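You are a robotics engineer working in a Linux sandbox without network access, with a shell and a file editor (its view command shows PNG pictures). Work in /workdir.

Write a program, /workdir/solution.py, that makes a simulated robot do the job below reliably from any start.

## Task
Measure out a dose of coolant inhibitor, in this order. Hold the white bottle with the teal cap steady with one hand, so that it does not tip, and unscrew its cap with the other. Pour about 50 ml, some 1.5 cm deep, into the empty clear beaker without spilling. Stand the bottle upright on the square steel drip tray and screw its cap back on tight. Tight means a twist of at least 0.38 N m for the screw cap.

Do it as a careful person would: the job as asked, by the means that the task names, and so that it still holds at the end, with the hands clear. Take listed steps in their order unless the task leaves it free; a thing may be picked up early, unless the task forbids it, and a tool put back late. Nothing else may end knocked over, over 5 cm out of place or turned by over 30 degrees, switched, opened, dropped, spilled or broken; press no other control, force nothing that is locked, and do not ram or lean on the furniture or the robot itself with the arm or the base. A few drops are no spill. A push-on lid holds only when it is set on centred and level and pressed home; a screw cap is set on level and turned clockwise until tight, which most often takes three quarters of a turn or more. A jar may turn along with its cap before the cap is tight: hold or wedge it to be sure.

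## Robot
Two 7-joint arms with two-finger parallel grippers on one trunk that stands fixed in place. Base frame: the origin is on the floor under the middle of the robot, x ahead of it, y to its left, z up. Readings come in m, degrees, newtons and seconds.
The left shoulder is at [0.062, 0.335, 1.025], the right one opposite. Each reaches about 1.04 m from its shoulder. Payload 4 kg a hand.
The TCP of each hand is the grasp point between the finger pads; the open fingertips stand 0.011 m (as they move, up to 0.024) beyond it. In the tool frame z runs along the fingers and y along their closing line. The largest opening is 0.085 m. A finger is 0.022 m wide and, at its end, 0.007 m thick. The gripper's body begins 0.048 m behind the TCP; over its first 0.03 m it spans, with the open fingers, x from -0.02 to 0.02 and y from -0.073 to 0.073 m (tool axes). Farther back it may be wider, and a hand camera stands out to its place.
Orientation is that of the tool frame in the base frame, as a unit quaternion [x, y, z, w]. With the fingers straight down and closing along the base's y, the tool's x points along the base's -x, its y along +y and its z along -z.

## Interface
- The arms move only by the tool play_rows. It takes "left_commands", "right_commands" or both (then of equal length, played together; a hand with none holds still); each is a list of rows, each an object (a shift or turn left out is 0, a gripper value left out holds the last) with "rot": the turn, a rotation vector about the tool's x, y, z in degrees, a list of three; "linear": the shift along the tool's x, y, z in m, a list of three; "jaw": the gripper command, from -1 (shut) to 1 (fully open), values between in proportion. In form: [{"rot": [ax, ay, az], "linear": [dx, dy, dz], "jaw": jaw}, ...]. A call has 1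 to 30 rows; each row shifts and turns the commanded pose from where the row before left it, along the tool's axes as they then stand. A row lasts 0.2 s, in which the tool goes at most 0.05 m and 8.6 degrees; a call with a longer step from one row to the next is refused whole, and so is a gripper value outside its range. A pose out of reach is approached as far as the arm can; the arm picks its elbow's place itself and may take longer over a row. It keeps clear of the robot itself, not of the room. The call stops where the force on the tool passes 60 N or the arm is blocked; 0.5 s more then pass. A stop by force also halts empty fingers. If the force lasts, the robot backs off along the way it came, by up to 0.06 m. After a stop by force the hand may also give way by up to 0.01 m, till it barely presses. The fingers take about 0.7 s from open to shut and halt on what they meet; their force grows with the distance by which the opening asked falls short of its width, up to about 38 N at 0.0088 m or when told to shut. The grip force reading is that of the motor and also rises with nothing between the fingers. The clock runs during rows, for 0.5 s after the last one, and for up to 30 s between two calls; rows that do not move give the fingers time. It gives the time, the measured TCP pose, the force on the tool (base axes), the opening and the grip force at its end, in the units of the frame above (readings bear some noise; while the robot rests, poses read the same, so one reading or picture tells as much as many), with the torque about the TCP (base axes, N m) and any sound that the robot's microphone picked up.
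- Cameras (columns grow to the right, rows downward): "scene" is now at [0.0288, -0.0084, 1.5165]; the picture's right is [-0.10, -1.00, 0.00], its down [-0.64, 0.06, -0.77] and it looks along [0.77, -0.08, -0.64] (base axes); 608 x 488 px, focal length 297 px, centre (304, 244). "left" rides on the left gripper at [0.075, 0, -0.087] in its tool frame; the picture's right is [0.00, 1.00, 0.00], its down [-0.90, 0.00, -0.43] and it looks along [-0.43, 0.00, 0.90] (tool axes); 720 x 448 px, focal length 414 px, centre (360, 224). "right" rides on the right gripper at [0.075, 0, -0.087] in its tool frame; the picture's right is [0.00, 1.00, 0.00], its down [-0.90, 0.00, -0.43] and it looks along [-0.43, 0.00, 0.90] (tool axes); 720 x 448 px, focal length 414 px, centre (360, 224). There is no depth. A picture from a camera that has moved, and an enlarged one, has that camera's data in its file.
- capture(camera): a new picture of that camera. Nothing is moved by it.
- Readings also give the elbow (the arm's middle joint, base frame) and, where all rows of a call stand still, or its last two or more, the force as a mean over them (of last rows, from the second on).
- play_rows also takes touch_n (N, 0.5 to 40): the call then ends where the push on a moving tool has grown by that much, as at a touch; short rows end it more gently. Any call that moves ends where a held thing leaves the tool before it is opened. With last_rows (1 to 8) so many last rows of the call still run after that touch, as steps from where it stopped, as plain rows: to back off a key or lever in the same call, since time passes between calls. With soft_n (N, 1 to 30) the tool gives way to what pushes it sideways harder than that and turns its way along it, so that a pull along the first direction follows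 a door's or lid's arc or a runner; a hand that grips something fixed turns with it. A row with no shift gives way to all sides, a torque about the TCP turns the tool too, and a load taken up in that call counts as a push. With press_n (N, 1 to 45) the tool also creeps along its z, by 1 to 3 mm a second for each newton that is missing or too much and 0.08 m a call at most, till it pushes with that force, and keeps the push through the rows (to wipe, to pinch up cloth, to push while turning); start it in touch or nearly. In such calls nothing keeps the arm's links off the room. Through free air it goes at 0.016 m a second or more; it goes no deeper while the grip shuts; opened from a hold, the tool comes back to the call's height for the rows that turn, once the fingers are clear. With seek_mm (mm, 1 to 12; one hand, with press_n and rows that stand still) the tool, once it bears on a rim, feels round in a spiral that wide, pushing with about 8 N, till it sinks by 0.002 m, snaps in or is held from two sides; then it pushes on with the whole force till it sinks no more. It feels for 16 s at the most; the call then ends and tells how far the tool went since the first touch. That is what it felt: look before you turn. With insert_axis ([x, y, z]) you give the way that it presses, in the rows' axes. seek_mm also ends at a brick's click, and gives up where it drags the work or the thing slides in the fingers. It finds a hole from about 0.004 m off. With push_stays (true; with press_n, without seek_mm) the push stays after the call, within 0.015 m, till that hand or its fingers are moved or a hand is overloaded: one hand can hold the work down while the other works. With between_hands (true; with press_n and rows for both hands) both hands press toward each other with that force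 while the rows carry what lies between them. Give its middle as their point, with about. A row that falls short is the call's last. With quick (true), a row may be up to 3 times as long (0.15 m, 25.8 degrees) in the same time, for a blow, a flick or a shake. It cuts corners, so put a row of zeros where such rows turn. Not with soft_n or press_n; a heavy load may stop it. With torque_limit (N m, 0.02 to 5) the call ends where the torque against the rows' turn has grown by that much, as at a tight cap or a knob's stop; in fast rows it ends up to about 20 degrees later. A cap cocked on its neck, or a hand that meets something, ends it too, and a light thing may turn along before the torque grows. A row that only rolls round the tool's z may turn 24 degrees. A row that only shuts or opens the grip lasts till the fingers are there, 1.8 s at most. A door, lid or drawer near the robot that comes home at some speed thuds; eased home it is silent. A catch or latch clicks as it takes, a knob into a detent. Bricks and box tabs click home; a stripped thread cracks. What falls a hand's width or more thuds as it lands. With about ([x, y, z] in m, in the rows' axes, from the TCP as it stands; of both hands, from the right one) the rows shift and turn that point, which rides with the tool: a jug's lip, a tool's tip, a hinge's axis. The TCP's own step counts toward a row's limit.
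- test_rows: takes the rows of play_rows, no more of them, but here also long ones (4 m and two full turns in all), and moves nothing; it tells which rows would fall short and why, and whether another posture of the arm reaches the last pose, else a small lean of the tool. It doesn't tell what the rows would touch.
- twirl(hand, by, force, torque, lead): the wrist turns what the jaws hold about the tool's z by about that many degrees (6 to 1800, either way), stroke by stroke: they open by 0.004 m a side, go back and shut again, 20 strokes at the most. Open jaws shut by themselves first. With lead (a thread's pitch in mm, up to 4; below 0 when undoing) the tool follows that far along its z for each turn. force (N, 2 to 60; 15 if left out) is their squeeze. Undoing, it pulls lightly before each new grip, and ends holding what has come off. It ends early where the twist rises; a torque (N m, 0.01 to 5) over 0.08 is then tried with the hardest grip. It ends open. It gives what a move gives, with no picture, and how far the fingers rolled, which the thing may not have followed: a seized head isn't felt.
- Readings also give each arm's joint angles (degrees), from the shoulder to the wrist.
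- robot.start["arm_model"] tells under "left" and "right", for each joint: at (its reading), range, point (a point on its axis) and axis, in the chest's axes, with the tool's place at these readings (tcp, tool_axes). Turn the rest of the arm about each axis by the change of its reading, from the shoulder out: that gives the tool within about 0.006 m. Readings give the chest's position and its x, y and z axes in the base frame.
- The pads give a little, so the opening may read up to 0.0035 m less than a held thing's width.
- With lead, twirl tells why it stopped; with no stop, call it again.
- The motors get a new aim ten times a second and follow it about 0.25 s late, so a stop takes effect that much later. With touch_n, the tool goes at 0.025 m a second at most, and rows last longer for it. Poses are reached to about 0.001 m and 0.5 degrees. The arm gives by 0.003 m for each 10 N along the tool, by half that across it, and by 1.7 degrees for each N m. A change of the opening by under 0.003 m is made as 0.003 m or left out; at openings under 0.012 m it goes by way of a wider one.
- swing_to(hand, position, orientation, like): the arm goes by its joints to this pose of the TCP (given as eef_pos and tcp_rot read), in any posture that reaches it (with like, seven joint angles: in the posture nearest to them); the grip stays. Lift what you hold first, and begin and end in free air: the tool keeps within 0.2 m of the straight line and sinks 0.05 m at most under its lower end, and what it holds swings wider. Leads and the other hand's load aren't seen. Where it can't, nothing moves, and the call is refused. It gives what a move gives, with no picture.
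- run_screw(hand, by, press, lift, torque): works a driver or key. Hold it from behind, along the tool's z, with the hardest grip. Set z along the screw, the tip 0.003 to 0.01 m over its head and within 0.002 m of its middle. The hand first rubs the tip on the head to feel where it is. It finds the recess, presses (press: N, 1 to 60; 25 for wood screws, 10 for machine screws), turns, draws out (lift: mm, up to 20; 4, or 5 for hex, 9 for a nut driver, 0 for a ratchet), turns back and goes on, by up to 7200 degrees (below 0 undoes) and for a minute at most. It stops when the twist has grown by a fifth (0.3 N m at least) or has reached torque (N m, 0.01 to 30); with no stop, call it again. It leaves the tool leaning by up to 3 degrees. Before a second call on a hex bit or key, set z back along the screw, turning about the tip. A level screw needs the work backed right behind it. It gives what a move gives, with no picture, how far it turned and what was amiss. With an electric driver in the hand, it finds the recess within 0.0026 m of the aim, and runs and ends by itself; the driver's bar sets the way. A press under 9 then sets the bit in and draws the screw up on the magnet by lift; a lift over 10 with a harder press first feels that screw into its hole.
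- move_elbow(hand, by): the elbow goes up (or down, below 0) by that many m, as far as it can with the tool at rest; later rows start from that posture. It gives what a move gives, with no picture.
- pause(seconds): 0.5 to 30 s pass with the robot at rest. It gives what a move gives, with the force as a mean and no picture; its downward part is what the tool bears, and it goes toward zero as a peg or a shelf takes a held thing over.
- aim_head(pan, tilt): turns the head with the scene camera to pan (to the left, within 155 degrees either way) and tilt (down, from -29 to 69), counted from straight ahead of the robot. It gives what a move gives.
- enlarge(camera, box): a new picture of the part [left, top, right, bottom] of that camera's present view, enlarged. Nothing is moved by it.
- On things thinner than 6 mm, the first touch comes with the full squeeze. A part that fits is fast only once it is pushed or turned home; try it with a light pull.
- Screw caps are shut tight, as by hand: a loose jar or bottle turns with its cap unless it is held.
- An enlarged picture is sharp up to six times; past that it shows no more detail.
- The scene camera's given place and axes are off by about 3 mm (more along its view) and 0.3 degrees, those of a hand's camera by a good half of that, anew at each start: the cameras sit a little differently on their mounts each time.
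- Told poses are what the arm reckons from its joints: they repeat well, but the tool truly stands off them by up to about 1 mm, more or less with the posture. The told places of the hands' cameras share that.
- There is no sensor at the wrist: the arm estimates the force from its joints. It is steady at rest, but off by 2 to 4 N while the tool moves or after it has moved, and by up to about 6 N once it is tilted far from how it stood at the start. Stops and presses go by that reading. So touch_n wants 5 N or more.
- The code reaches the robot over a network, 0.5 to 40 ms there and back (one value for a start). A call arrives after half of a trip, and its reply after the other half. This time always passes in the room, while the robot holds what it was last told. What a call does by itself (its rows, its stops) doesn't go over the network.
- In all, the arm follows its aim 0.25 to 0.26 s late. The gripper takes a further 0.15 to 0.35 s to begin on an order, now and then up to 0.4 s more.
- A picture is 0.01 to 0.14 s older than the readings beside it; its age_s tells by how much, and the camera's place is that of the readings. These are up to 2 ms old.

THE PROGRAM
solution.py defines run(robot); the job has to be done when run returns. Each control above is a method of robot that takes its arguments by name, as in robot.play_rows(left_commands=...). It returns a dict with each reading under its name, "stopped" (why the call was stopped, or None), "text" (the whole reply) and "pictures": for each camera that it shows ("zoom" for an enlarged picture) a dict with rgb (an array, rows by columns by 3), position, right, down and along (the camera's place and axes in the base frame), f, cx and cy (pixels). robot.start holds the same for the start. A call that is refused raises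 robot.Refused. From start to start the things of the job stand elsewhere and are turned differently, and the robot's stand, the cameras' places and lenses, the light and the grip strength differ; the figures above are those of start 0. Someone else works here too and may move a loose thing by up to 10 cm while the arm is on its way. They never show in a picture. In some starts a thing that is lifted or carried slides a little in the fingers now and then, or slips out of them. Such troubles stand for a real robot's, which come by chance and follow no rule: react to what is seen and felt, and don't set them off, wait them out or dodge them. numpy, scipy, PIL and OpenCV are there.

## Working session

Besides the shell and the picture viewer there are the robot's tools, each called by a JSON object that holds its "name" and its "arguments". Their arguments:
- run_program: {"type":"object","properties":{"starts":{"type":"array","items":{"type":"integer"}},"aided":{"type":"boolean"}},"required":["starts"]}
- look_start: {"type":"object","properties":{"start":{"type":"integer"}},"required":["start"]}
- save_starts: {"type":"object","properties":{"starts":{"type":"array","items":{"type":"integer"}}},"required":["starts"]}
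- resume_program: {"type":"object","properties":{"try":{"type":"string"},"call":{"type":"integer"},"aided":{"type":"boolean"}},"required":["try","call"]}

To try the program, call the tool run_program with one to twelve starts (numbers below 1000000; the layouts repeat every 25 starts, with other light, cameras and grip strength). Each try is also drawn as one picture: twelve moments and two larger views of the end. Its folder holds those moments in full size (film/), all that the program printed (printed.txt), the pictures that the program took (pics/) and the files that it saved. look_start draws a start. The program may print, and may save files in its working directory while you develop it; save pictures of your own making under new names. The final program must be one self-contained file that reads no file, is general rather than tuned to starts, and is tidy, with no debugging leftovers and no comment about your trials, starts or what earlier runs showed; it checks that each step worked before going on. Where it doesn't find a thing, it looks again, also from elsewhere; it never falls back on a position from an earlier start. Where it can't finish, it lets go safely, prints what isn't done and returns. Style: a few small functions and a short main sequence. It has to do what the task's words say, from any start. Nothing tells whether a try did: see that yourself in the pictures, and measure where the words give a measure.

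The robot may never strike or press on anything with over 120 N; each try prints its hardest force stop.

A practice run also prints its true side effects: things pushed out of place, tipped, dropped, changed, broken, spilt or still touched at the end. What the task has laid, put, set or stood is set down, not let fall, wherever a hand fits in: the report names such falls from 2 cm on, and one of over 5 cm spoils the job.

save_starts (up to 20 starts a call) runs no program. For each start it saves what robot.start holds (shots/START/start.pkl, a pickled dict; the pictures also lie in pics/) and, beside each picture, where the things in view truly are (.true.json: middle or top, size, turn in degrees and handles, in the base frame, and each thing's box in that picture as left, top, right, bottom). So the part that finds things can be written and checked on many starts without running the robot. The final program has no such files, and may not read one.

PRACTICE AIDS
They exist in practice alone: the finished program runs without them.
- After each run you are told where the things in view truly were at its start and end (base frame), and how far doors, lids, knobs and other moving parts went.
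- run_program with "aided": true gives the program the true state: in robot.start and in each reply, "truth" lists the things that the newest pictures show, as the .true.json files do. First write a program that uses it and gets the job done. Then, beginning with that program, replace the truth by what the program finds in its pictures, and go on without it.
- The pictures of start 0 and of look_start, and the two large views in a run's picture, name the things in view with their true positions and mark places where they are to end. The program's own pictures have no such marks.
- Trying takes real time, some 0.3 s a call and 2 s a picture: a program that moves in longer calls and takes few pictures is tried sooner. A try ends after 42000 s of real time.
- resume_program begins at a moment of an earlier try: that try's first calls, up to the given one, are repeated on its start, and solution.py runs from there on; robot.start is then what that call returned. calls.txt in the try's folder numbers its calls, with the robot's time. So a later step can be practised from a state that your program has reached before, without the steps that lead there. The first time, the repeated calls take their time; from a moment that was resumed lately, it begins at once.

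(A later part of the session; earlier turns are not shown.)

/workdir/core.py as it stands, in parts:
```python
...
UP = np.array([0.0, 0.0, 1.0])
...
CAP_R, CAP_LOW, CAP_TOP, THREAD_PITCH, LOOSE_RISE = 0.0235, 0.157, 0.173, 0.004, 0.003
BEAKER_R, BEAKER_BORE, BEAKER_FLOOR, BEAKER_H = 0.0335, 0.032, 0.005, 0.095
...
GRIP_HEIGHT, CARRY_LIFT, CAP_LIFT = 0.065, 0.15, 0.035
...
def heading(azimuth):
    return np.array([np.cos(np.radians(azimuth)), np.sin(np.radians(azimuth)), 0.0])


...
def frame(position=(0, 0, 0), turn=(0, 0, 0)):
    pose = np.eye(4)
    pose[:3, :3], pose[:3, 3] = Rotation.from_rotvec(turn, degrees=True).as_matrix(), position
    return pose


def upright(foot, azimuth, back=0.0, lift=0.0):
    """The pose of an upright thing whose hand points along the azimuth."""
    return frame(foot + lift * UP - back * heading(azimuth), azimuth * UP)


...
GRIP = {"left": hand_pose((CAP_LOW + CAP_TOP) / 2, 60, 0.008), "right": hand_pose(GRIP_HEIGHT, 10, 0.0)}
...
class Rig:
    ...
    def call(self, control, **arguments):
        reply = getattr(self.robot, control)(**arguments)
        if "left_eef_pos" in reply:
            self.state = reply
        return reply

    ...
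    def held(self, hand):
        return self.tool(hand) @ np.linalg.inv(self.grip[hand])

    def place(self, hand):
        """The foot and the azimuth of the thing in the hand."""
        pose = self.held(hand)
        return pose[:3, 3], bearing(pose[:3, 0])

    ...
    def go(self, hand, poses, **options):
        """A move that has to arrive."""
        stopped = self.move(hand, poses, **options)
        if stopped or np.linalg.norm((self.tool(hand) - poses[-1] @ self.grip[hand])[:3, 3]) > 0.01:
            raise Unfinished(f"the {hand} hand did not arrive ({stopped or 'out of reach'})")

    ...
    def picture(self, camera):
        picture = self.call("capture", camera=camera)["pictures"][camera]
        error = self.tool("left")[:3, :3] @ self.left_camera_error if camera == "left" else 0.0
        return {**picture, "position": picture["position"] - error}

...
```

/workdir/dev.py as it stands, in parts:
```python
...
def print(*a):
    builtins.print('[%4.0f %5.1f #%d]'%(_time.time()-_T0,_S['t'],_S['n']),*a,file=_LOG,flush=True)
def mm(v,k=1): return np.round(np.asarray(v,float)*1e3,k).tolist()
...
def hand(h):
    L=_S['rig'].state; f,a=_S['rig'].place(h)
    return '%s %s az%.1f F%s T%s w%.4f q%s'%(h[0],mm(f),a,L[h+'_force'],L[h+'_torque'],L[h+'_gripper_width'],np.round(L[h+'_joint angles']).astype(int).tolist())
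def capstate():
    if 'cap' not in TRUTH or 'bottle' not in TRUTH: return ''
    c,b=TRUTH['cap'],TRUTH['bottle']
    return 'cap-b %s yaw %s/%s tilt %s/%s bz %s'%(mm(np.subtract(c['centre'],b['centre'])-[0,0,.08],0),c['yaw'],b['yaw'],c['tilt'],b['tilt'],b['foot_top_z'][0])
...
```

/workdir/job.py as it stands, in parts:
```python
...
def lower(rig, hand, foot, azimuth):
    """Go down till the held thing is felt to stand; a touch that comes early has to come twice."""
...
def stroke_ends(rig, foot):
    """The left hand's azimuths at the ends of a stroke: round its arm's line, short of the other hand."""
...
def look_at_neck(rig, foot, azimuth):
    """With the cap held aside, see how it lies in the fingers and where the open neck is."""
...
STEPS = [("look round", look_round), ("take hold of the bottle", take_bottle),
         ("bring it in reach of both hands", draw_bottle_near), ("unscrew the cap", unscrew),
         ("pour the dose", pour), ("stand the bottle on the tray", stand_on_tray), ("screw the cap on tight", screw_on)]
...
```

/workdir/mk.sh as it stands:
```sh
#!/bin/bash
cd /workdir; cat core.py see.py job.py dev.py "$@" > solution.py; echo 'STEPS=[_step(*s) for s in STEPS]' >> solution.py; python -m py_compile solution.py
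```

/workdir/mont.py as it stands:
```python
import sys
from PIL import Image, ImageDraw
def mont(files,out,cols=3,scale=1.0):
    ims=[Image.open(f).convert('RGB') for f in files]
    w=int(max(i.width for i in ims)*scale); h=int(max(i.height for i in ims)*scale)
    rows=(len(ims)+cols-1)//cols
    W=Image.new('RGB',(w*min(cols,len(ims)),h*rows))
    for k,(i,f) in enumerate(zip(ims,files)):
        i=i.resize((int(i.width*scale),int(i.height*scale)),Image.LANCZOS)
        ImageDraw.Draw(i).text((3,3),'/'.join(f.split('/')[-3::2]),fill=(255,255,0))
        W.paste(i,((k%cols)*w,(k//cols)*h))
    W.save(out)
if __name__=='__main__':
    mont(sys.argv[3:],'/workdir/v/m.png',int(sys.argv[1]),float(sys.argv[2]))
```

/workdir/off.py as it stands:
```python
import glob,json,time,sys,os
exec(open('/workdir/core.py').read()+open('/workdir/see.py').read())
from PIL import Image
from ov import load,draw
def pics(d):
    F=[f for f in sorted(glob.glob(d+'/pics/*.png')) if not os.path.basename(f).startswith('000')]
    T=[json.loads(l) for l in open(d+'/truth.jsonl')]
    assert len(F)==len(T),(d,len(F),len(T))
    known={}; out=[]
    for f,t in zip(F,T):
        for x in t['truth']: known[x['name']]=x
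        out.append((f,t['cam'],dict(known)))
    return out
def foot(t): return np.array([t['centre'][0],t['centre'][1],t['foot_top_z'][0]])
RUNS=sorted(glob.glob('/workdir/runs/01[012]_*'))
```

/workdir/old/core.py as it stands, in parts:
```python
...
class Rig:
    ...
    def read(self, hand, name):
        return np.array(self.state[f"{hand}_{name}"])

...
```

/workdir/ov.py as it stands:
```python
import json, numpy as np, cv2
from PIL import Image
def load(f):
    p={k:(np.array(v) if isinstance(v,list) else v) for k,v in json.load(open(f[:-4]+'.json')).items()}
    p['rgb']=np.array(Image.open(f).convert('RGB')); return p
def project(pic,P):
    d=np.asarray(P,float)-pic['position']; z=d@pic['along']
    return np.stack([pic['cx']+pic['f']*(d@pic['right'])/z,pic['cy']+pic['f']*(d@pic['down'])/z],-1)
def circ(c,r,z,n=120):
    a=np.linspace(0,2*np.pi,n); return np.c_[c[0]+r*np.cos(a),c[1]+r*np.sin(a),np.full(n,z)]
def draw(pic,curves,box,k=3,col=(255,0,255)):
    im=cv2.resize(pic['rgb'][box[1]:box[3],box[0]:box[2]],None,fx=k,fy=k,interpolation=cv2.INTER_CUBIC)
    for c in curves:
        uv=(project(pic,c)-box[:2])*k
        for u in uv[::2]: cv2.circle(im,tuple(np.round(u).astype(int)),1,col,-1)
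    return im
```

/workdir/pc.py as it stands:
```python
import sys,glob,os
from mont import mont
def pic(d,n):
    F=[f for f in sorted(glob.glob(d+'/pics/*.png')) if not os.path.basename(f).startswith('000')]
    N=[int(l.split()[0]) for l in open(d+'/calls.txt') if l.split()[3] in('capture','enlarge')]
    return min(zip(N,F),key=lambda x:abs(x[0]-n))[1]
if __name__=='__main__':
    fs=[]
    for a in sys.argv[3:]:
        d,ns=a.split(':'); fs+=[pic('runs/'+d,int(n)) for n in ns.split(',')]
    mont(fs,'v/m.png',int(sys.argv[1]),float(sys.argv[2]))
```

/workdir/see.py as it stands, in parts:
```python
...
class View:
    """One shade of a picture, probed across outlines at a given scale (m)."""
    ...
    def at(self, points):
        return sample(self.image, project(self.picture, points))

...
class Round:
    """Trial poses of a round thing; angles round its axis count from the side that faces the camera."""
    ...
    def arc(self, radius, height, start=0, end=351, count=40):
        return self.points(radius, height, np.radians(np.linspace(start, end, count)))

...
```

View /workdir/v/m.png

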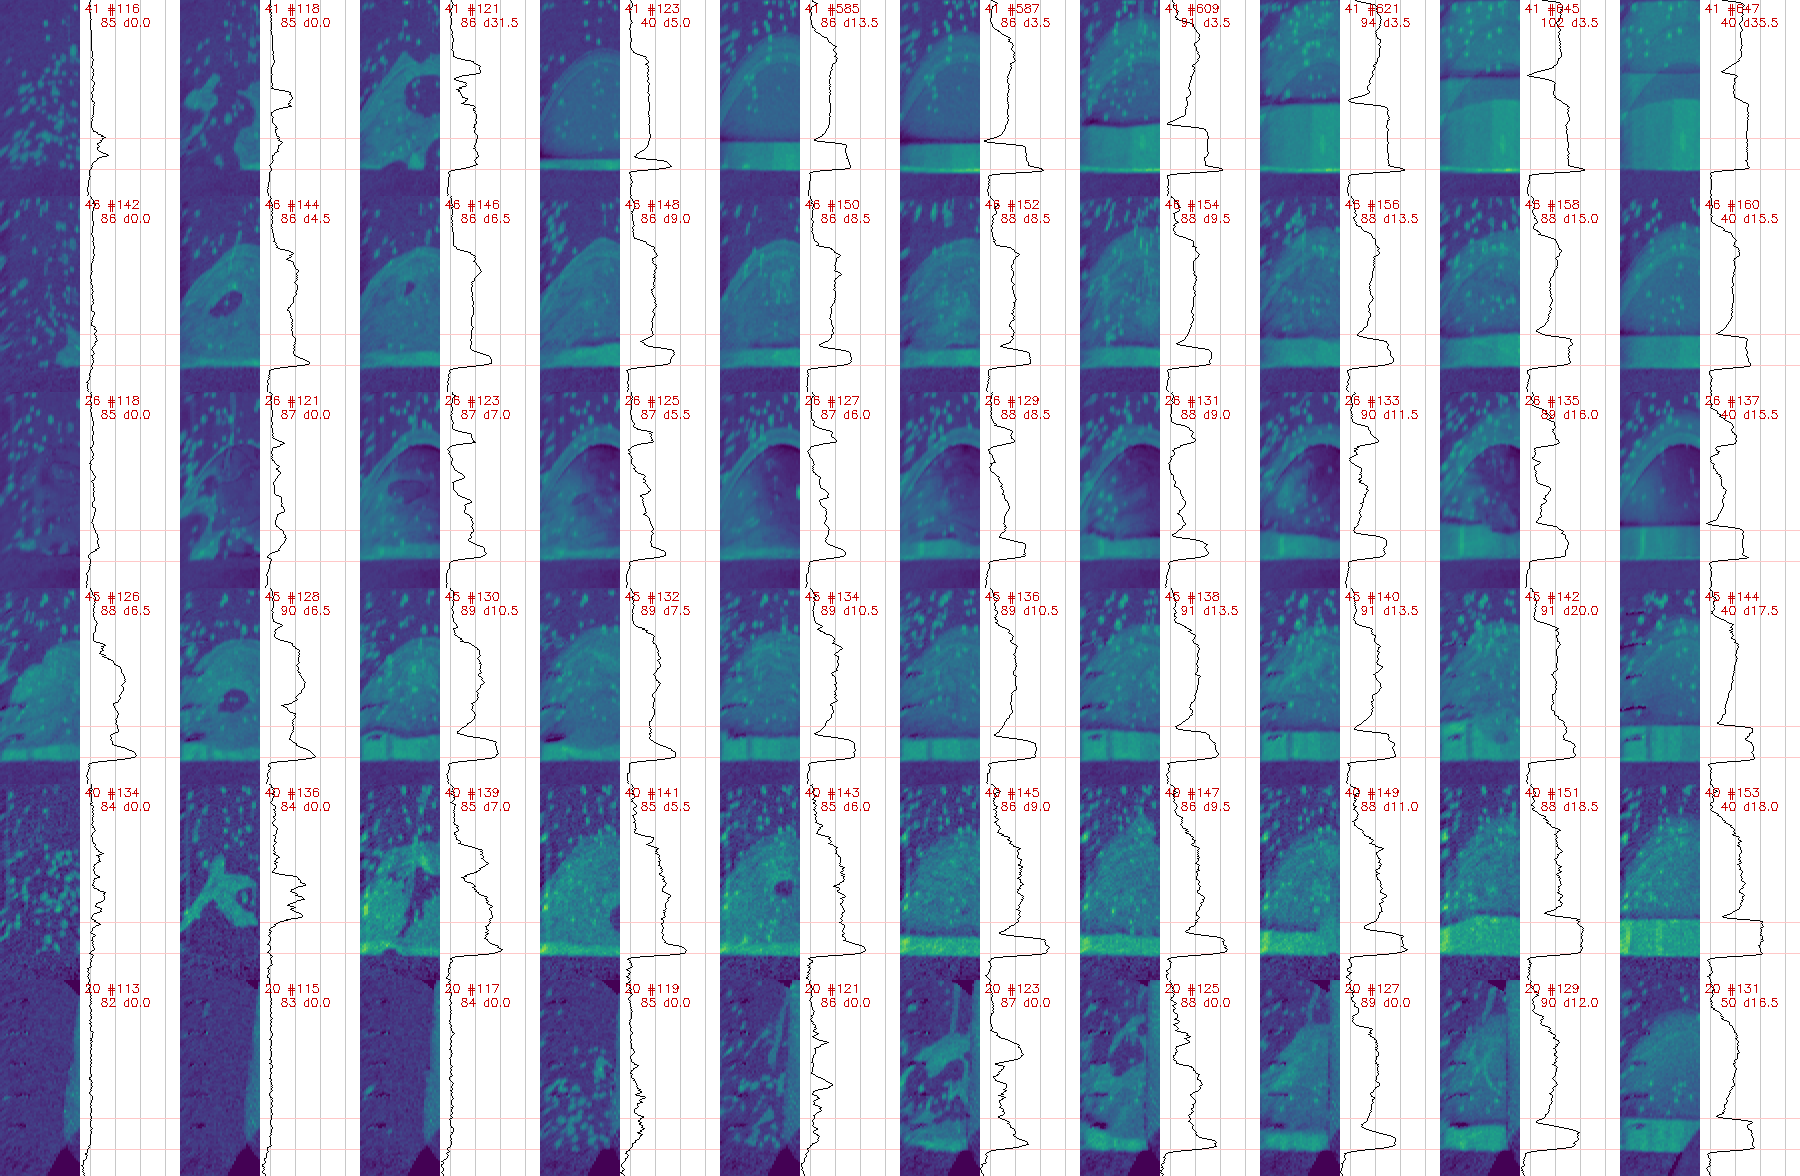

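```bash
cd /workdir; cat > g2.py <<'EOF'
from off import *
import pickle
S=pickle.load(open('v/pours.pkl','rb'))
H=np.arange(-0.008,0.09,0.0005); A=np.linspace(-70,70,57)
def tint(f,b):
    p=load(f); wall=np.concatenate([Round(p,b[None]).arc(BEAKER_BORE,h,-70,70,57) for h in H])
    return np.nan_to_num(View(p,yellowness,b,0.0005).at(wall)).astype(np.float32)
out={}
for s in S:
    e=tint(s['empty'],s['beaker']); L=s['L']
    if len(L)>100: L=L[:32]+L[60:80]+L[-36:]
    out[s['name']]=[(n,t,dep,tilt,tint(f,s['beaker'])-e) for n,t,dep,tilt,f in L]
pickle.dump(out,open('v/tints.pkl','wb'))
EOF
time python g2.py
cat > g3.py <<'EOF'
import pickle,numpy as np,sys
D=pickle.load(open('v/tints.pkl','rb'))
H=np.arange(-0.008,0.09,0.0005); A=np.linspace(-70,70,57)
def est(T,lo=-60,hi=30):
    p=np.median(T[:,(A>=lo)&(A<=hi)],axis=1)
    k=np.r_[-np.ones(4),np.ones(4)]/4
    fall=np.convolve(p,k,'same')   # below minus above
    b=np.argmin(np.where(H<0.012,fall,9))
    i0=np.searchsorted(H,0.007)
    band=np.minimum.accumulate(p[i0:]); 
    c=np.arange(i0+2,np.searchsorted(H,0.04))
    j=c[np.argmax(fall[c])]
    return H[b]*1e3,(H[j]-0.005)*1e3,fall[j],np.median(p[i0:j]),np.median(p[j:j+20]),T[(H>0.005)&(H<0.05)][:,(A>=lo)&(A<=hi)].mean()
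for name,L in D.items():
    print(name)
    o=[]
    for n,t,dep,tilt,T in L:
        b,d,f,band,surf,m=est(T)
        if m>0.008: o.append('%.0f:%.1f(b%.1f f%.0f %.0f/%.0f)'%(tilt,d,b,f*1e3,band*1e3,surf*1e3))
    print('   ',' '.join(o if len(o)<16 else o[:5]+['..']+o[-10:]))
EOF
python g3.py
```

```text
014_start10
    86:15.0(b4.0 f3 3/3) 88:13.5(b11.0 f14 28/12) 89:8.0(b4.0 f26 76/37) 89:13.0(b4.0 f44 77/30) 50:14.0(b4.0 f48 72/31)
014_start12
    86:10.0(b6.0 f30 55/29) 87:5.0(b4.0 f15 90/58) 88:7.0(b4.0 f27 93/50) 88:11.0(b4.0 f54 93/38) 88:14.0(b4.0 f51 95/46) 50:15.0(b3.5 f46 96/56)
014_start17
    86:3.5(b5.5 f21 40/4) 88:16.0(b11.0 f17 48/19) 89:10.0(b3.5 f17 79/43) 90:14.5(b3.5 f45 76/27) 50:16.0(b3.0 f53 75/32)
014_start2
    86:6.0(b7.0 f32 48/7) 87:8.5(b5.0 f18 65/33) 88:7.0(b4.5 f21 79/42) 89:11.5(b4.5 f30 80/36) 89:16.5(b4.5 f37 79/34) 50:16.5(b4.0 f49 74/33)
014_start20
    68:27.0(b-6.0 f18 0/7) 69:26.0(b-6.0 f8 2/8) 70:27.0(b-6.0 f7 2/6) 71:34.0(b-6.0 f2 4/4) 72:30.0(b-5.5 f4 6/7) .. 82:27.0(b-6.0 f4 4/4) 83:26.0(b-6.0 f3 3/4) 84:34.0(b-5.0 f4 5/3) 85:31.5(b-6.0 f17 20/9) 86:22.0(b8.5 f15 11/18) 87:34.5(b7.0 f18 36/37) 88:5.5(b5.5 f26 84/43) 89:8.5(b5.5 f29 85/34) 90:11.0(b5.5 f41 88/34) 50:15.5(b5.0 f50 79/29)
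014_start22
    86:4.5(b7.0 f20 33/13) 87:24.5(b4.5 f25 52/22) 88:7.0(b4.5 f36 109/63) 88:8.0(b4.5 f39 112/48) 88:14.0(b5.0 f60 110/45) 50:13.5(b4.0 f61 107/52)
014_start3
    84:14.0(b5.0 f4 5/2) 86:9.5(b7.5 f7 10/7) 87:8.0(b5.5 f14 52/39) 88:9.0(b5.5 f30 81/38) 88:13.0(b5.0 f22 79/37) 50:14.5(b4.5 f54 79/33)
014_start4
    86:20.0(b6.5 f5 8/7) 87:10.5(b5.0 f15 73/66) 88:6.0(b5.0 f26 96/56) 89:12.5(b5.0 f47 99/50) 50:13.5(b4.0 f57 98/41)
014_start5
    88:4.0(b5.5 f29 47/12) 89:25.0(b4.5 f24 67/24) 90:8.0(b4.0 f34 94/55) 90:11.5(b4.5 f42 100/46) 90:14.0(b4.5 f59 100/43) 50:14.5(b4.0 f56 99/53)
014_start7
    86:24.5(b-4.5 f25 5/18) 87:20.5(b-8.0 f11 65/56) 88:12.0(b-8.0 f8 62/60) 88:19.0(b-8.0 f11 59/57) 88:32.0(b-8.0 f4 54/53) 50:3.0(b-8.0 f17 33/30)
014_start8
    84:31.5(b5.0 f18 12/25) 85:33.0(b8.0 f21 33/14) 86:17.5(b5.5 f24 49/12) 87:8.0(b5.5 f13 77/44) 88:11.0(b5.5 f39 81/31) 88:17.0(b5.5 f49 82/30) 50:18.5(b5.0 f50 77/38)
014_start9
    84:5.5(b6.5 f23 48/14) 85:18.5(b6.0 f15 46/12) 86:8.5(b6.0 f14 73/50) 87:12.0(b6.0 f49 79/40) 87:14.0(b6.0 f32 79/35) 50:16.0(b5.5 f49 75/36)
017_start26
    85:23.5(b1.5 f6 0/5) 85:27.5(b10.0 f5 9/6) 87:15.5(b10.0 f8 25/14) 87:8.5(b6.5 f18 67/39) 87:6.5(b6.5 f22 67/40) 87:7.5(b6.5 f22 66/31) 88:11.0(b6.5 f28 66/25) 88:11.5(b6.5 f42 66/18) 90:13.5(b6.5 f40 65/13) 89:18.5(b6.5 f32 65/17) 40:17.5(b6.0 f49 61/14)
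017_start28
    86:12.5(b0.0 f3 3/3) 88:18.5(b8.5 f10 23/6) 88:3.0(b4.5 f14 67/53) 88:3.5(b5.0 f19 72/53) 89:3.5(b4.5 f14 67/49) 89:7.5(b5.0 f23 81/41) 89:11.0(b5.0 f32 77/34) 89:12.5(b5.0 f50 81/31) 89:11.0(b5.0 f39 78/29) 89:13.0(b5.0 f45 77/30) 90:13.5(b5.0 f42 78/29) 90:15.0(b5.0 f37 75/33) 40:15.5(b4.0 f50 72/34)
017_start40
    84:31.5(b3.5 f17 9/11) 84:20.5(b-0.5 f27 3/35) 85:30.0(b4.5 f25 76/42) 85:4.0(b4.0 f29 104/64) 85:5.0(b4.0 f25 108/66) 86:8.5(b4.0 f62 109/43) 86:9.0(b4.5 f46 105/47) 88:11.5(b4.5 f37 100/54) 88:18.5(b4.5 f37 101/55) 40:17.0(b4.0 f59 101/56)
017_start41
    85:18.0(b11.0 f13 18/5) 85:15.0(b9.5 f12 16/10) 86:32.5(b7.5 f17 49/16) 40:5.0(b5.0 f52 76/30) 40:5.0(b5.0 f53 77/31) .. 97:34.5(b3.5 f17 76/25) 97:34.5(b3.5 f13 75/27) 98:34.0(b3.5 f15 76/45) 98:34.5(b3.5 f16 76/46) 100:34.0(b3.5 f16 76/47) 100:34.5(b3.5 f16 75/47) 100:34.5(b3.5 f17 76/48) 102:34.5(b3.5 f15 76/48) 102:34.5(b3.5 f16 76/48) 40:34.5(b5.0 f17 75/47)
017_start42
    88:13.0(b4.5 f2 2/2) 90:10.5(b5.0 f27 52/7) 90:7.5(b5.0 f23 82/42) 90:9.5(b5.0 f18 80/42) 90:12.5(b5.0 f18 79/36) 90:13.0(b5.0 f49 81/26) 90:12.5(b5.0 f49 81/27) 90:13.0(b5.0 f51 80/27) 91:14.5(b5.0 f37 79/27) 91:16.0(b5.0 f49 79/30) 40:16.0(b4.5 f52 76/33)
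017_start43
    87:33.0(b0.0 f10 6/4) 87:8.5(b5.5 f23 79/45) 87:5.0(b5.5 f22 84/51) 87:6.5(b5.5 f21 84/47) 87:8.5(b6.0 f23 85/45) 87:9.0(b5.5 f25 85/43) 88:12.0(b6.0 f45 87/38) 88:10.5(b5.5 f35 87/37) 88:12.5(b5.5 f45 86/36) 88:12.5(b5.5 f43 84/31) 89:14.0(b6.0 f43 84/36) 89:13.5(b5.5 f39 84/34) 90:16.5(b5.5 f44 84/36) 40:17.5(b5.0 f48 81/36)
017_start44
    87:10.0(b10.0 f16 23/9) 87:5.5(b5.0 f26 80/41) 87:7.0(b5.0 f24 78/38) 87:10.0(b5.0 f38 79/30) 87:9.5(b5.0 f41 79/26) 87:10.0(b5.0 f33 79/28) 87:14.0(b5.0 f15 70/35) 87:13.0(b5.0 f50 79/26) 87:13.5(b5.0 f55 78/26) 87:13.5(b5.0 f47 79/23) 88:15.5(b5.0 f42 77/30) 40:15.0(b4.0 f52 75/29)
017_start45
    88:10.5(b8.0 f14 30/3) 88:15.0(b6.5 f24 49/22) 88:5.0(b3.5 f23 80/45) 90:5.5(b3.5 f20 76/44) 89:11.0(b4.0 f39 86/34) 89:7.0(b4.0 f19 77/39) 89:10.5(b4.0 f48 82/29) 89:10.0(b3.5 f47 83/26) 91:13.0(b3.5 f44 84/30) 91:13.0(b4.0 f50 80/30) 91:19.5(b3.5 f8 70/45) 40:16.0(b3.0 f52 77/28)
017_start46
    86:3.0(b5.5 f15 20/10) 86:3.5(b4.5 f21 74/48) 86:6.5(b4.5 f25 83/41) 86:9.0(b4.5 f44 86/40) 86:8.5(b4.5 f46 82/40) 88:8.0(b4.5 f33 81/43) 88:9.5(b4.5 f42 81/32) 88:13.5(b4.5 f36 78/29) 88:15.0(b4.5 f47 79/31) 40:15.0(b4.0 f47 75/34)
017_start47
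    85:9.0(b10.5 f21 25/17) 85:23.0(b7.0 f6 6/7) 87:15.0(b7.5 f10 63/56) 40:6.0(b6.0 f54 94/50) 40:6.0(b6.0 f52 95/51) .. 85:6.5(b6.5 f29 90/55) 85:7.0(b6.5 f31 97/56) 85:7.0(b6.5 f36 98/56) 86:7.5(b6.5 f39 101/57) 86:8.0(b6.5 f25 95/50) 88:11.5(b6.5 f37 102/45) 88:12.0(b6.5 f56 101/39) 89:13.0(b6.5 f56 102/40) 89:18.0(b6.5 f46 103/42) 40:18.5(b6.0 f57 100/49)
017_start48
    85:14.5(b7.5 f10 4/2) 85:3.0(b4.5 f16 94/72) 85:6.5(b4.5 f22 94/62) 85:8.0(b4.5 f34 103/56) 85:7.0(b4.5 f30 108/55) 86:8.0(b4.5 f31 105/54) 86:11.5(b4.5 f51 102/46) 86:10.0(b4.5 f52 107/39) 86:13.0(b4.5 f60 105/44) 86:13.0(b4.5 f42 99/48) 87:14.0(b4.5 f56 98/42) 87:15.0(b4.5 f46 100/47) 40:16.5(b4.0 f57 99/45)
017_start49
    84:26.0(b0.0 f7 3/6) 84:26.0(b6.0 f39 4/5) 85:30.5(b9.0 f14 66/39) 40:3.5(b5.0 f18 88/62) 40:4.0(b4.5 f52 128/86) .. 84:6.0(b5.0 f21 93/58) 84:6.5(b5.0 f24 93/57) 86:8.0(b5.0 f28 98/54) 86:11.0(b5.0 f49 94/42) 86:13.5(b5.0 f48 93/46) 86:12.0(b5.0 f35 92/45) 86:13.5(b5.0 f44 89/43) 86:14.5(b5.0 f47 89/41) 86:15.5(b5.0 f48 90/44) 40:15.5(b4.5 f49 87/41)
real	0m23.944s
user	0m21.766s
sys	0m2.070s
```

```bash
cd /workdir; cat > k1.py <<'EOF'
import glob,json,re,numpy as np,sys
for d in sorted(glob.glob('runs/016_*')+glob.glob('runs/017_*')):
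    log=open(d+'/log.txt').read()
    T={}
    for l in open(d+'/truth.jsonl'):
        t=json.loads(l); T[t['n']]={x['name']:x for x in t['truth']}
    o=[]
    for m in re.finditer(r'#(\d+)\] fit_cap \[.*?\] q(\S+) moved (\[.*?\]).*\n.*fit_neck',log):
        t=T[int(m.group(1))]; c=t.get('screw cap'); b=t.get('inhibitor bottle')
        o.append('q%s %s ct%s bt%s'%(m.group(2),m.group(3),c and c['tilt'],b and b['tilt']))
    print(d[5:],' | '.join(o),re.findall(r'lower left dz (\S+)',log))
EOF
python k1.py; sed -n '136,146p' runs/017_start46/calls.txt; python pc.py 3 0.8 017_start45:164,170 017_start48:186,192 017_start43:186,192
```

```text
016_start11 q0.84 [-0.5, 0.6, -0.3] ct0 bt0 | q0.86 [-0.6, 0.2, 0.4] ct1 bt0 ['11.9']
016_start13 q0.87 [-0.5, -0.8, 2.3] ct1 bt0 | q0.87 [-0.5, -0.2, 3.6] ct6 bt0 ['3.5']
016_start14 q0.83 [0.6, 0.0, 0.5] ct0 bt0 | q0.85 [-1.0, 0.6, 0.4] ct0 bt0 ['1.4']
016_start15 q0.81 [0.7, 0.9, 0.7] ct1 bt0 | q0.80 [-0.1, 0.1, 0.1] ct1 bt0 ['2.1']
016_start16 q0.85 [-0.5, -0.8, -1.8] ct0 bt0 | q0.88 [-0.2, 0.9, 0.3] ct0 bt0 ['0.3']
016_start18 q0.82 [0.3, -0.3, 1.8] ct2 bt0 | q0.85 [-0.8, -0.7, 1.7] ct3 bt0 ['1.8']
016_start19 q0.85 [-0.0, 0.3, -0.5] ct1 bt1 | q0.86 [-0.3, -0.1, 0.2] ct1 bt0 ['0.9']
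016_start20 q0.89 [0.8, 0.6, 1.7] ct2 bt0 | q0.91 [-1.1, -2.1, 2.2] ct0 bt0 ['1.4']
016_start21 q0.85 [0.9, 0.8, -0.5] ct0 bt0 | q0.84 [-1.1, -1.0, 2.2] ct3 bt0 ['1.2']
016_start23 q0.85 [1.3, 0.3, -0.2] ct1 bt0 | q0.85 [-2.1, -1.3, 1.5] ct1 bt0 ['1.3']
016_start24 q0.84 [1.3, -0.8, -1.5] ct0 bt0 | q0.84 [-0.7, 0.6, 0.3] ct0 bt0 ['-0.2']
016_start4 q0.89 [1.0, 0.7, -0.4] ct0 bt1 | q0.89 [-0.9, -0.5, 1.8] ct2 bt0 ['-0.0']
017_start26 q0.86 [0.6, -0.4, -1.1] ct0 bt0 | q0.89 [-1.1, -0.7, 2.4] ct3 bt0 ['1.3']
017_start28 q0.83 [1.8, -0.7, 0.7] ct0 bt1 | q0.83 [0.0, -0.4, 0.6] ct0 bt0 ['2.3']
017_start40 q0.81 [0.6, -0.6, 0.4] ct1 bt0 | q0.83 [-0.8, -0.9, 0.0] ct1 bt0 ['1.2']
017_start41 q0.86 [1.6, -0.5, -0.1] ct0 bt0 | q0.84 [-0.4, -0.8, 0.2] ct0 bt0 ['1.3']
017_start42 q0.86 [1.0, -0.5, -0.6] ct0 bt0 | q0.88 [-0.5, 0.7, 0.2] ct0 bt0 ['0.9']
017_start43 q0.82 [0.9, -0.5, -0.5] ct0 bt1 | q0.76 [-3.7, -2.7, 8.5] ct9 bt0 ['14.7']
017_start44 q0.84 [-0.3, 0.2, -0.5] ct1 bt0 | q0.88 [-0.3, 0.3, 0.5] ct1 bt0 ['1.2']
017_start45 q0.83 [-2.4, -1.1, -1.7] ct4 bt4 | q0.84 [0.0, -0.4, -0.2] ct4 bt0 ['10.9']
017_start46 q0.82 [-0.8, -0.7, 1.0] ct1 bt0 | q0.81 [-1.6, 0.9, 0.7] ct1 bt0 ['12.5']
017_start47 q0.78 [-0.1, -0.6, 1.1] ct0 bt0 | q0.81 [1.2, 0.1, 0.5] ct1 bt0 ['2.9']
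017_start48 q0.78 [-3.2, -2.0, -0.8] ct0 bt0 | q0.80 [-1.1, -1.1, 1.8] ct2 bt0 | q0.87 [1.2, -0.2, 0.6] ct1 bt2 ['11.3', '11.2']
017_start49 q0.82 [0.5, -0.2, -0.9] ct0 bt0 | q0.84 [0.1, 0.0, 0.0] ct0 bt0 ['10.4']
136 141.9 s enlarge
137 142.1 s capture
138 143.0 s play_rows
139 143.0 s enlarge
140 143.2 s capture
141 144.1 s play_rows
142 144.2 s enlarge
143 145.3 s pause
144 145.3 s enlarge
145 146.4 s pause
146 146.5 s enlarge
```

View /workdir/v/m.png

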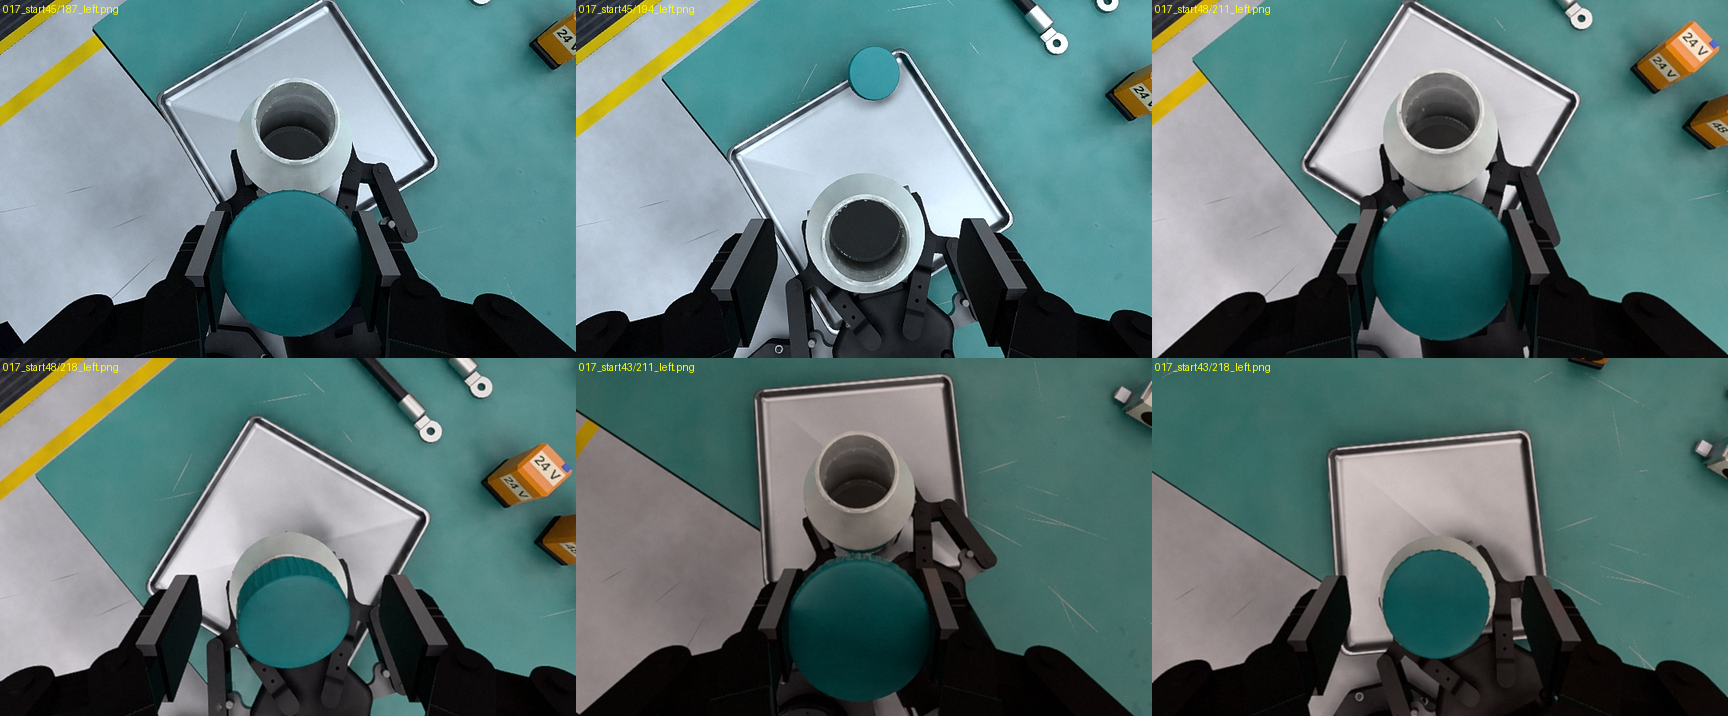

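```bash
cd /workdir; sed -n '/== unscrew/,/line_up/p' runs/017_start45/log.txt | cut -c1-250; cat dry.py; cat > x_seek.py <<'EOF'


def experiment(rig):
    foot = rig.places["bottle"]
    low, high = stroke_ends(rig, foot)
    rig.go("left", [upright(foot, high, 0.06, 0.14)])
    seed = int(abs(foot[0] * 1e5)) % 1000
    rng = np.random.default_rng(seed)
    down = (GRIP["left"][:3, :3].T @ -UP).tolist()
    for k in range(7):
        neck = look_at_neck(rig, foot, high)
        before = capstate()
        r, a = (0.002, 0.003)[k % 2], rng.uniform(0, 360)
        lean = (0, 0, 0, 0, 6, -6, 0)[k]
        aim = neck + r * heading(high + a)
        tilt = frame(CAP_TOP * UP, (0, lean, 0)) @ frame(-CAP_TOP * UP)
        keep = rig.grip["left"]
        rig.grip["left"] = tilt @ keep
        rig.go("left", [upright(aim, high, lift=CAP_LIFT), upright(aim, high, lift=0.019)], step=0.015)
        print("TRY", k, "r", r * 1e3, "a", round(a), "lean", lean, before[-22:])
        if k % 3 == 2:
            lower(rig, "left", aim + LOOSE_RISE * UP, high)
            print("   touch", hand("left")[:70])
        t0 = rig.state["time_s"]
        reply = rig.call("play_rows", left_commands=[{}] * 5, press_n=8, seek_mm=5, insert_axis=down)
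        if k in (0, 2): print(reply["text"][:900].replace("\n", " / "), list(reply))
        p = rig.picture("left")
        print("   SEEK %.1fs" % (reply["time_s"] - t0), mm(rig.place("left")[0] - neck - LOOSE_RISE * UP), rig.state["left_force"], capstate(), str(reply["stopped"])[:200])
        rig.grip["left"] = keep
        here = rig.place("left")[0]
        rig.go("left", [rig.held("left") @ frame((0, 0, 0.025))], step=0.005)
        rig.go("left", [upright(foot, high, lift=CAP_LIFT)])
    z = rig.call("enlarge", camera="scene", box=[200, 200, 300, 280]); print(list(z), z["text"][:300])


STEPS[4:] = [("experiment", experiment), ("screw", screw_on)]
EOF
./mk.sh x_seek.py
```

```text
[  48  30.3 #20] == unscrew the cap
[  49  30.3 #21] stroke_ends [-71.  25.]
[  61  35.3 #24] fit_cap [757.0, 174.0, 864.0] q0.93 moved [0.3, -3.2, 3.9] err [0.7, -1.5, 3.9]
[  69  38.7 #26] fit_cap [754.0, 174.0, 864.0] q0.93 moved [-2.3, -4.1, 4.3] err [-0.9, -2.4, 4.3]
[  69  38.7 #26] sight_cap [755.0, 175.2, 860.0] camerr [3.2, 1.4, -2.9]
[  85  45.0 #30] twist l [754.7, 176.5, 860.9] az25.1 F[0.9, 0.8, 0.3] T[0.25, -0.05, -0.04] w0.0468 q[36, 44, 33, 55, -4, 62, -39] | R F[0.1, 3.0, 2.1] T[0.16, 0.05, -0.42]
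          cap-b [0.0, 0.0, 1.0] yaw -92.0/172.0 tilt 0/0 bz 0.86
[ 108  54.5 #35] twist l [755.3, 177.2, 862.7] az24.9 F[2.4, 1.5, 0.3] T[0.33, -0.24, -0.04] w0.0464 q[36, 44, 33, 56, -3, 61, -39] | R F[-0.3, 2.6, 2.0] T[0.09, -0.2, -0.31]
          cap-b [-1.0, 0.0, 3.0] yaw 3.0/172.0 tilt 0/0 bz 0.86
[ 134  65.2 #40] twist l [755.2, 176.3, 862.1] az25.3 F[1.6, -1.6, -0.8] T[0.39, -0.15, 0.11] w0.0464 q[35, 44, 32, 55, -3, 62, -40] | R F[0.6, 3.2, 1.3] T[0.02, -0.13, -0.4]
          cap-b [0.0, 0.0, 3.0] yaw 100.0/172.0 tilt 0/0 bz 0.86
[ 159  75.8 #45] twist l [754.7, 173.3, 866.0] az22.8 F[-1.1, -1.3, -0.6] T[0.29, 0.08, -0.93] w0.0468 q[34, 43, 31, 56, -3, 61, -38] | R F[2.8, 1.4, -1.0] T[0.12, 0.21, 0.69]
          cap-b [5.0, 3.0, 3.0] yaw -171.0/-101.0 tilt 4/4 bz 0.859
[ 170  79.8 #49] fit_cap [698.0, 149.0, 893.0] q0.83 moved [-2.4, -1.1, -1.7] err [-0.6, -0.4, 0.4]
[ 170  79.8 #49] fit_neck [753.0, 174.0, 860.0] q0.97 moved [-2.1, -0.9, 0.0] err [4.9, 2.3, 1.0]
[ 181  84.5 #50] == pour the dose
[ 186  86.2 #52] follow_slide 11.1 slide [-15.1, -0.3, 4.5] lean 4.3 tilt 4 err [1.5, 1.5, -0.1]
[ 196  89.8 #56] follow_slide 9.0 slide [-12.3, -0.6, 1.6] lean 3.0 tilt 1 err [1.3, 1.2, 0.7]
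[ 211  95.1 #61] fit_beaker [745.0, 7.0, 860.0] q0.75 moved [0.2, 0.0, 0.0] err [2.5, 2.6, 0.0]
[ 211  95.1 #61] line_up az 22.509303192374027 r [796.0, -119.3, 1002.9] az22.4 F[-0.5, 2.3, -0.6] T[-0.05, 0.48, -0.35] w0.0653 q[15, 42, -7, 102, -3, -50, 47]
def pour(rig):
    lift_bottle(rig)
    beaker, azimuth = line_up(rig)
    empty = wall_tint(see_beaker(rig, beaker, 0.003)[0], beaker)
    for t in (40,50,60):
        follow_slide(rig); tip(rig,beaker,azimuth,t,t+10); gauge(rig,beaker,empty)
    tip(rig, beaker, azimuth, 70, 0)
STEPS[4]=('dry pour',pour)
```

{"name": "run_program", "arguments": {"starts": [20,1,17,16,4,12], "aided": true}}

```text
start 20: the program ran to its end; ended at 227 s after 110 calls; force stops 0; side effects: none; picture: runs/018_start20/film.png
truly, at the start (base frame, m): inhibitor bottle middle [0.756, 0.174, 0.945], turned 171.0 degrees; clean beaker middle [0.742, 0.004, 0.908], turned -131.0 degrees; drip tray top [0.642, 0.377, 0.867], turned 172.0 degrees
truly, at the end (base frame, m): inhibitor bottle middle [0.756, 0.174, 0.945], turned 169.0 degrees; clean beaker middle [0.742, 0.004, 0.908], turned -131.0 degrees; drip tray top [0.642, 0.377, 0.867], turned 172.0 degrees; insulated screwdriver middle [0.85, -0.601, 0.874], turned -90.0 degrees; drip tray middle [0.642, 0.377, 0.869], turned 172.0 degrees; terminal block middle [0.93, -0.6, 0.882], turned -90.0 degrees
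truly, parts that move: relay tester volts dial turns from 0 (shut) to 140 (open) degrees: 0 at the start, 0 to 0 on the way, 0 at the end; relay tester power switch turns from 0 (shut) to 50 (open) degrees: -0 at the start, -0 to -0 on the way, -0 at the end; relay tester test button slides from 0 (shut) to 4 (open) mm: -0 at the start, -0 to -0 on the way, -0 at the end

start 1: the program ran to its end; ended at 266 s after 146 calls; force stops 0; side effects: none; picture: runs/018_start1/film.png
truly, at the start (base frame, m): inhibitor bottle middle [0.669, -0.032, 0.945], turned -91.0 degrees; clean beaker middle [0.665, -0.196, 0.908], turned 174.0 degrees; drip tray top [0.682, 0.278, 0.867], turned -19.0 degrees; screw cap middle [0.669, -0.032, 1.025], turned -91.0 degrees
truly, at the end (base frame, m): inhibitor bottle middle [0.672, -0.036, 0.945], turned -97.0 degrees; clean beaker middle [0.665, -0.196, 0.908], turned 174.0 degrees; drip tray top [0.682, 0.278, 0.867], turned -19.0 degrees; insulated screwdriver middle [0.85, -0.551, 0.874], turned -90.0 degrees; terminal block middle [0.93, -0.55, 0.882], turned -90.0 degrees; picking bin middle [0.823, -0.3, 0.895], turned -90.0 degrees
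truly, parts that move: fuse tester power switch turns from 0 (shut) to 50 (open) degrees: -0 at the start, -0 to -0 on the way, -0 at the end; relay tester test button slides from 0 (shut) to 4 (open) mm: -0 at the start, -0 to -0 on the way, -0 at the end; relay tester volts dial turns from 0 (shut) to 140 (open) degrees: 0 at the start, 0 to 0 on the way, 0 at the end; fuse tester test button slides from 0 (shut) to 4 (open) mm: -0 at the start, -0 to -0 on the way, -0 at the end

start 17: the program ran to its end; ended at 265 s after 143 calls; force stops 0; side effects: none; picture: runs/018_start17/film.png
truly, at the start (base frame, m): inhibitor bottle middle [0.619, 0.198, 0.945], turned 136.0 degrees; clean beaker middle [0.604, -0.262, 0.908], turned 114.0 degrees; drip tray top [0.673, 0.482, 0.867], turned -133.0 degrees; screw cap middle [0.619, 0.198, 1.025], turned 136.0 degrees
truly, at the end (base frame, m): inhibitor bottle middle [0.616, 0.202, 0.945], turned 135.0 degrees; clean beaker middle [0.604, -0.262, 0.908], turned 114.0 degrees; drip tray top [0.673, 0.482, 0.867], turned -133.0 degrees; insulated screwdriver middle [0.85, -0.551, 0.874], turned -90.0 degrees; screw cap middle [0.616, 0.202, 1.025], turned -111.0 degrees; drip tray middle [0.673, 0.482, 0.869], turned -133.0 degrees; terminal block middle [0.93, -0.55, 0.882], turned -90.0 degrees
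truly, parts that move: relay tester volts dial turns from 0 (shut) to 140 (open) degrees: 0 at the start, 0 to 0 on the way, 0 at the end; relay tester power switch turns from 0 (shut) to 50 (open) degrees: -0 at the start, -0 to -0 on the way, -0 at the end; relay tester test button slides from 0 (shut) to 4 (open) mm: -0 at the start, -0 to -0 on the way, -0 at the end

start 16: the program ran to its end; ended at 264 s after 141 calls; force stops 0; side effects: none; picture: runs/018_start16/film.png
truly, at the start (base frame, m): inhibitor bottle middle [0.649, 0.076, 0.945], turned -93.0 degrees; clean beaker middle [0.715, -0.207, 0.908], turned 143.0 degrees; screw cap middle [0.649, 0.076, 1.025], turned -93.0 degrees
truly, at the end (base frame, m): inhibitor bottle middle [0.652, 0.076, 0.945], turned -108.0 degrees; clean beaker middle [0.715, -0.207, 0.908], turned 143.0 degrees; drip tray top [0.728, 0.398, 0.867], turned -71.0 degrees; insulated screwdriver middle [0.9, -0.601, 0.874], turned -90.0 degrees
truly, parts that move: relay tester volts dial turns from 0 (shut) to 140 (open) degrees: 0 at the start, 0 to 0 on the way, 0 at the end; relay tester test button slides from 0 (shut) to 4 (open) mm: -0 at the start, -0 to -0 on the way, -0 at the end; relay tester power switch turns from 0 (shut) to 50 (open) degrees: -0 at the start, -0 to -0 on the way, -0 at the end

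start 4: the program ran to its end; ended at 221 s after 121 calls; force stops 0; side effects: inhibitor bottle/cap is still touched; picture: runs/018_start4/film.png
truly, at the start (base frame, m): inhibitor bottle middle [0.656, 0.005, 0.945], turned 46.0 degrees; clean beaker middle [0.778, -0.108, 0.908], turned -144.0 degrees; drip tray top [0.74, 0.333, 0.867], turned 34.0 degrees; screw cap middle [0.656, 0.005, 1.025], turned 46.0 degrees
truly, at the end (base frame, m): inhibitor bottle middle [0.657, 0.007, 0.945], turned 45.0 degrees; clean beaker middle [0.778, -0.108, 0.908], turned -144.0 degrees; drip tray top [0.74, 0.333, 0.867], turned 34.0 degrees; screw cap middle [0.509, -0.55, 1.188], turned 144.0 degrees; insulated screwdriver middle [0.9, -0.551, 0.874], turned -90.0 degrees
truly, parts that move: relay tester test button slides from 0 (shut) to 4 (open) mm: -0 at the start, -0 to -0 on the way, -0 at the end

start 12: the program ran to its end; ended at 277 s after 159 calls; force stops 0; side effects: none; picture: runs/018_start12/film.png
truly, at the start (base frame, m): inhibitor bottle middle [0.752, -0.122, 0.945], turned 6.0 degrees; clean beaker middle [0.871, -0.066, 0.908], turned -141.0 degrees; drip tray top [0.79, 0.182, 0.867], turned 113.0 degrees; screw cap middle [0.752, -0.122, 1.025], turned 6.0 degrees
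truly, at the end (base frame, m): inhibitor bottle middle [0.708, 0.027, 0.945], turned 16.0 degrees; clean beaker middle [0.871, -0.066, 0.908], turned -141.0 degrees; drip tray top [0.79, 0.182, 0.867], turned 113.0 degrees
truly, parts that move: fuse tester power switch turns from 0 (shut) to 50 (open) degrees: -0 at the start, -0 to -0 on the way, -0 at the end; relay tester test button slides from 0 (shut) to 4 (open) mm: -0 at the start, -0 to -0 on the way, -0 at the end; fuse tester test button slides from 0 (shut) to 4 (open) mm: -0 at the start, -0 to -0 on the way, -0 at the end; relay tester volts dial turns from 0 (shut) to 140 (open) degrees: 0 at the start, 0 to 0 on the way, 0 at the end
```

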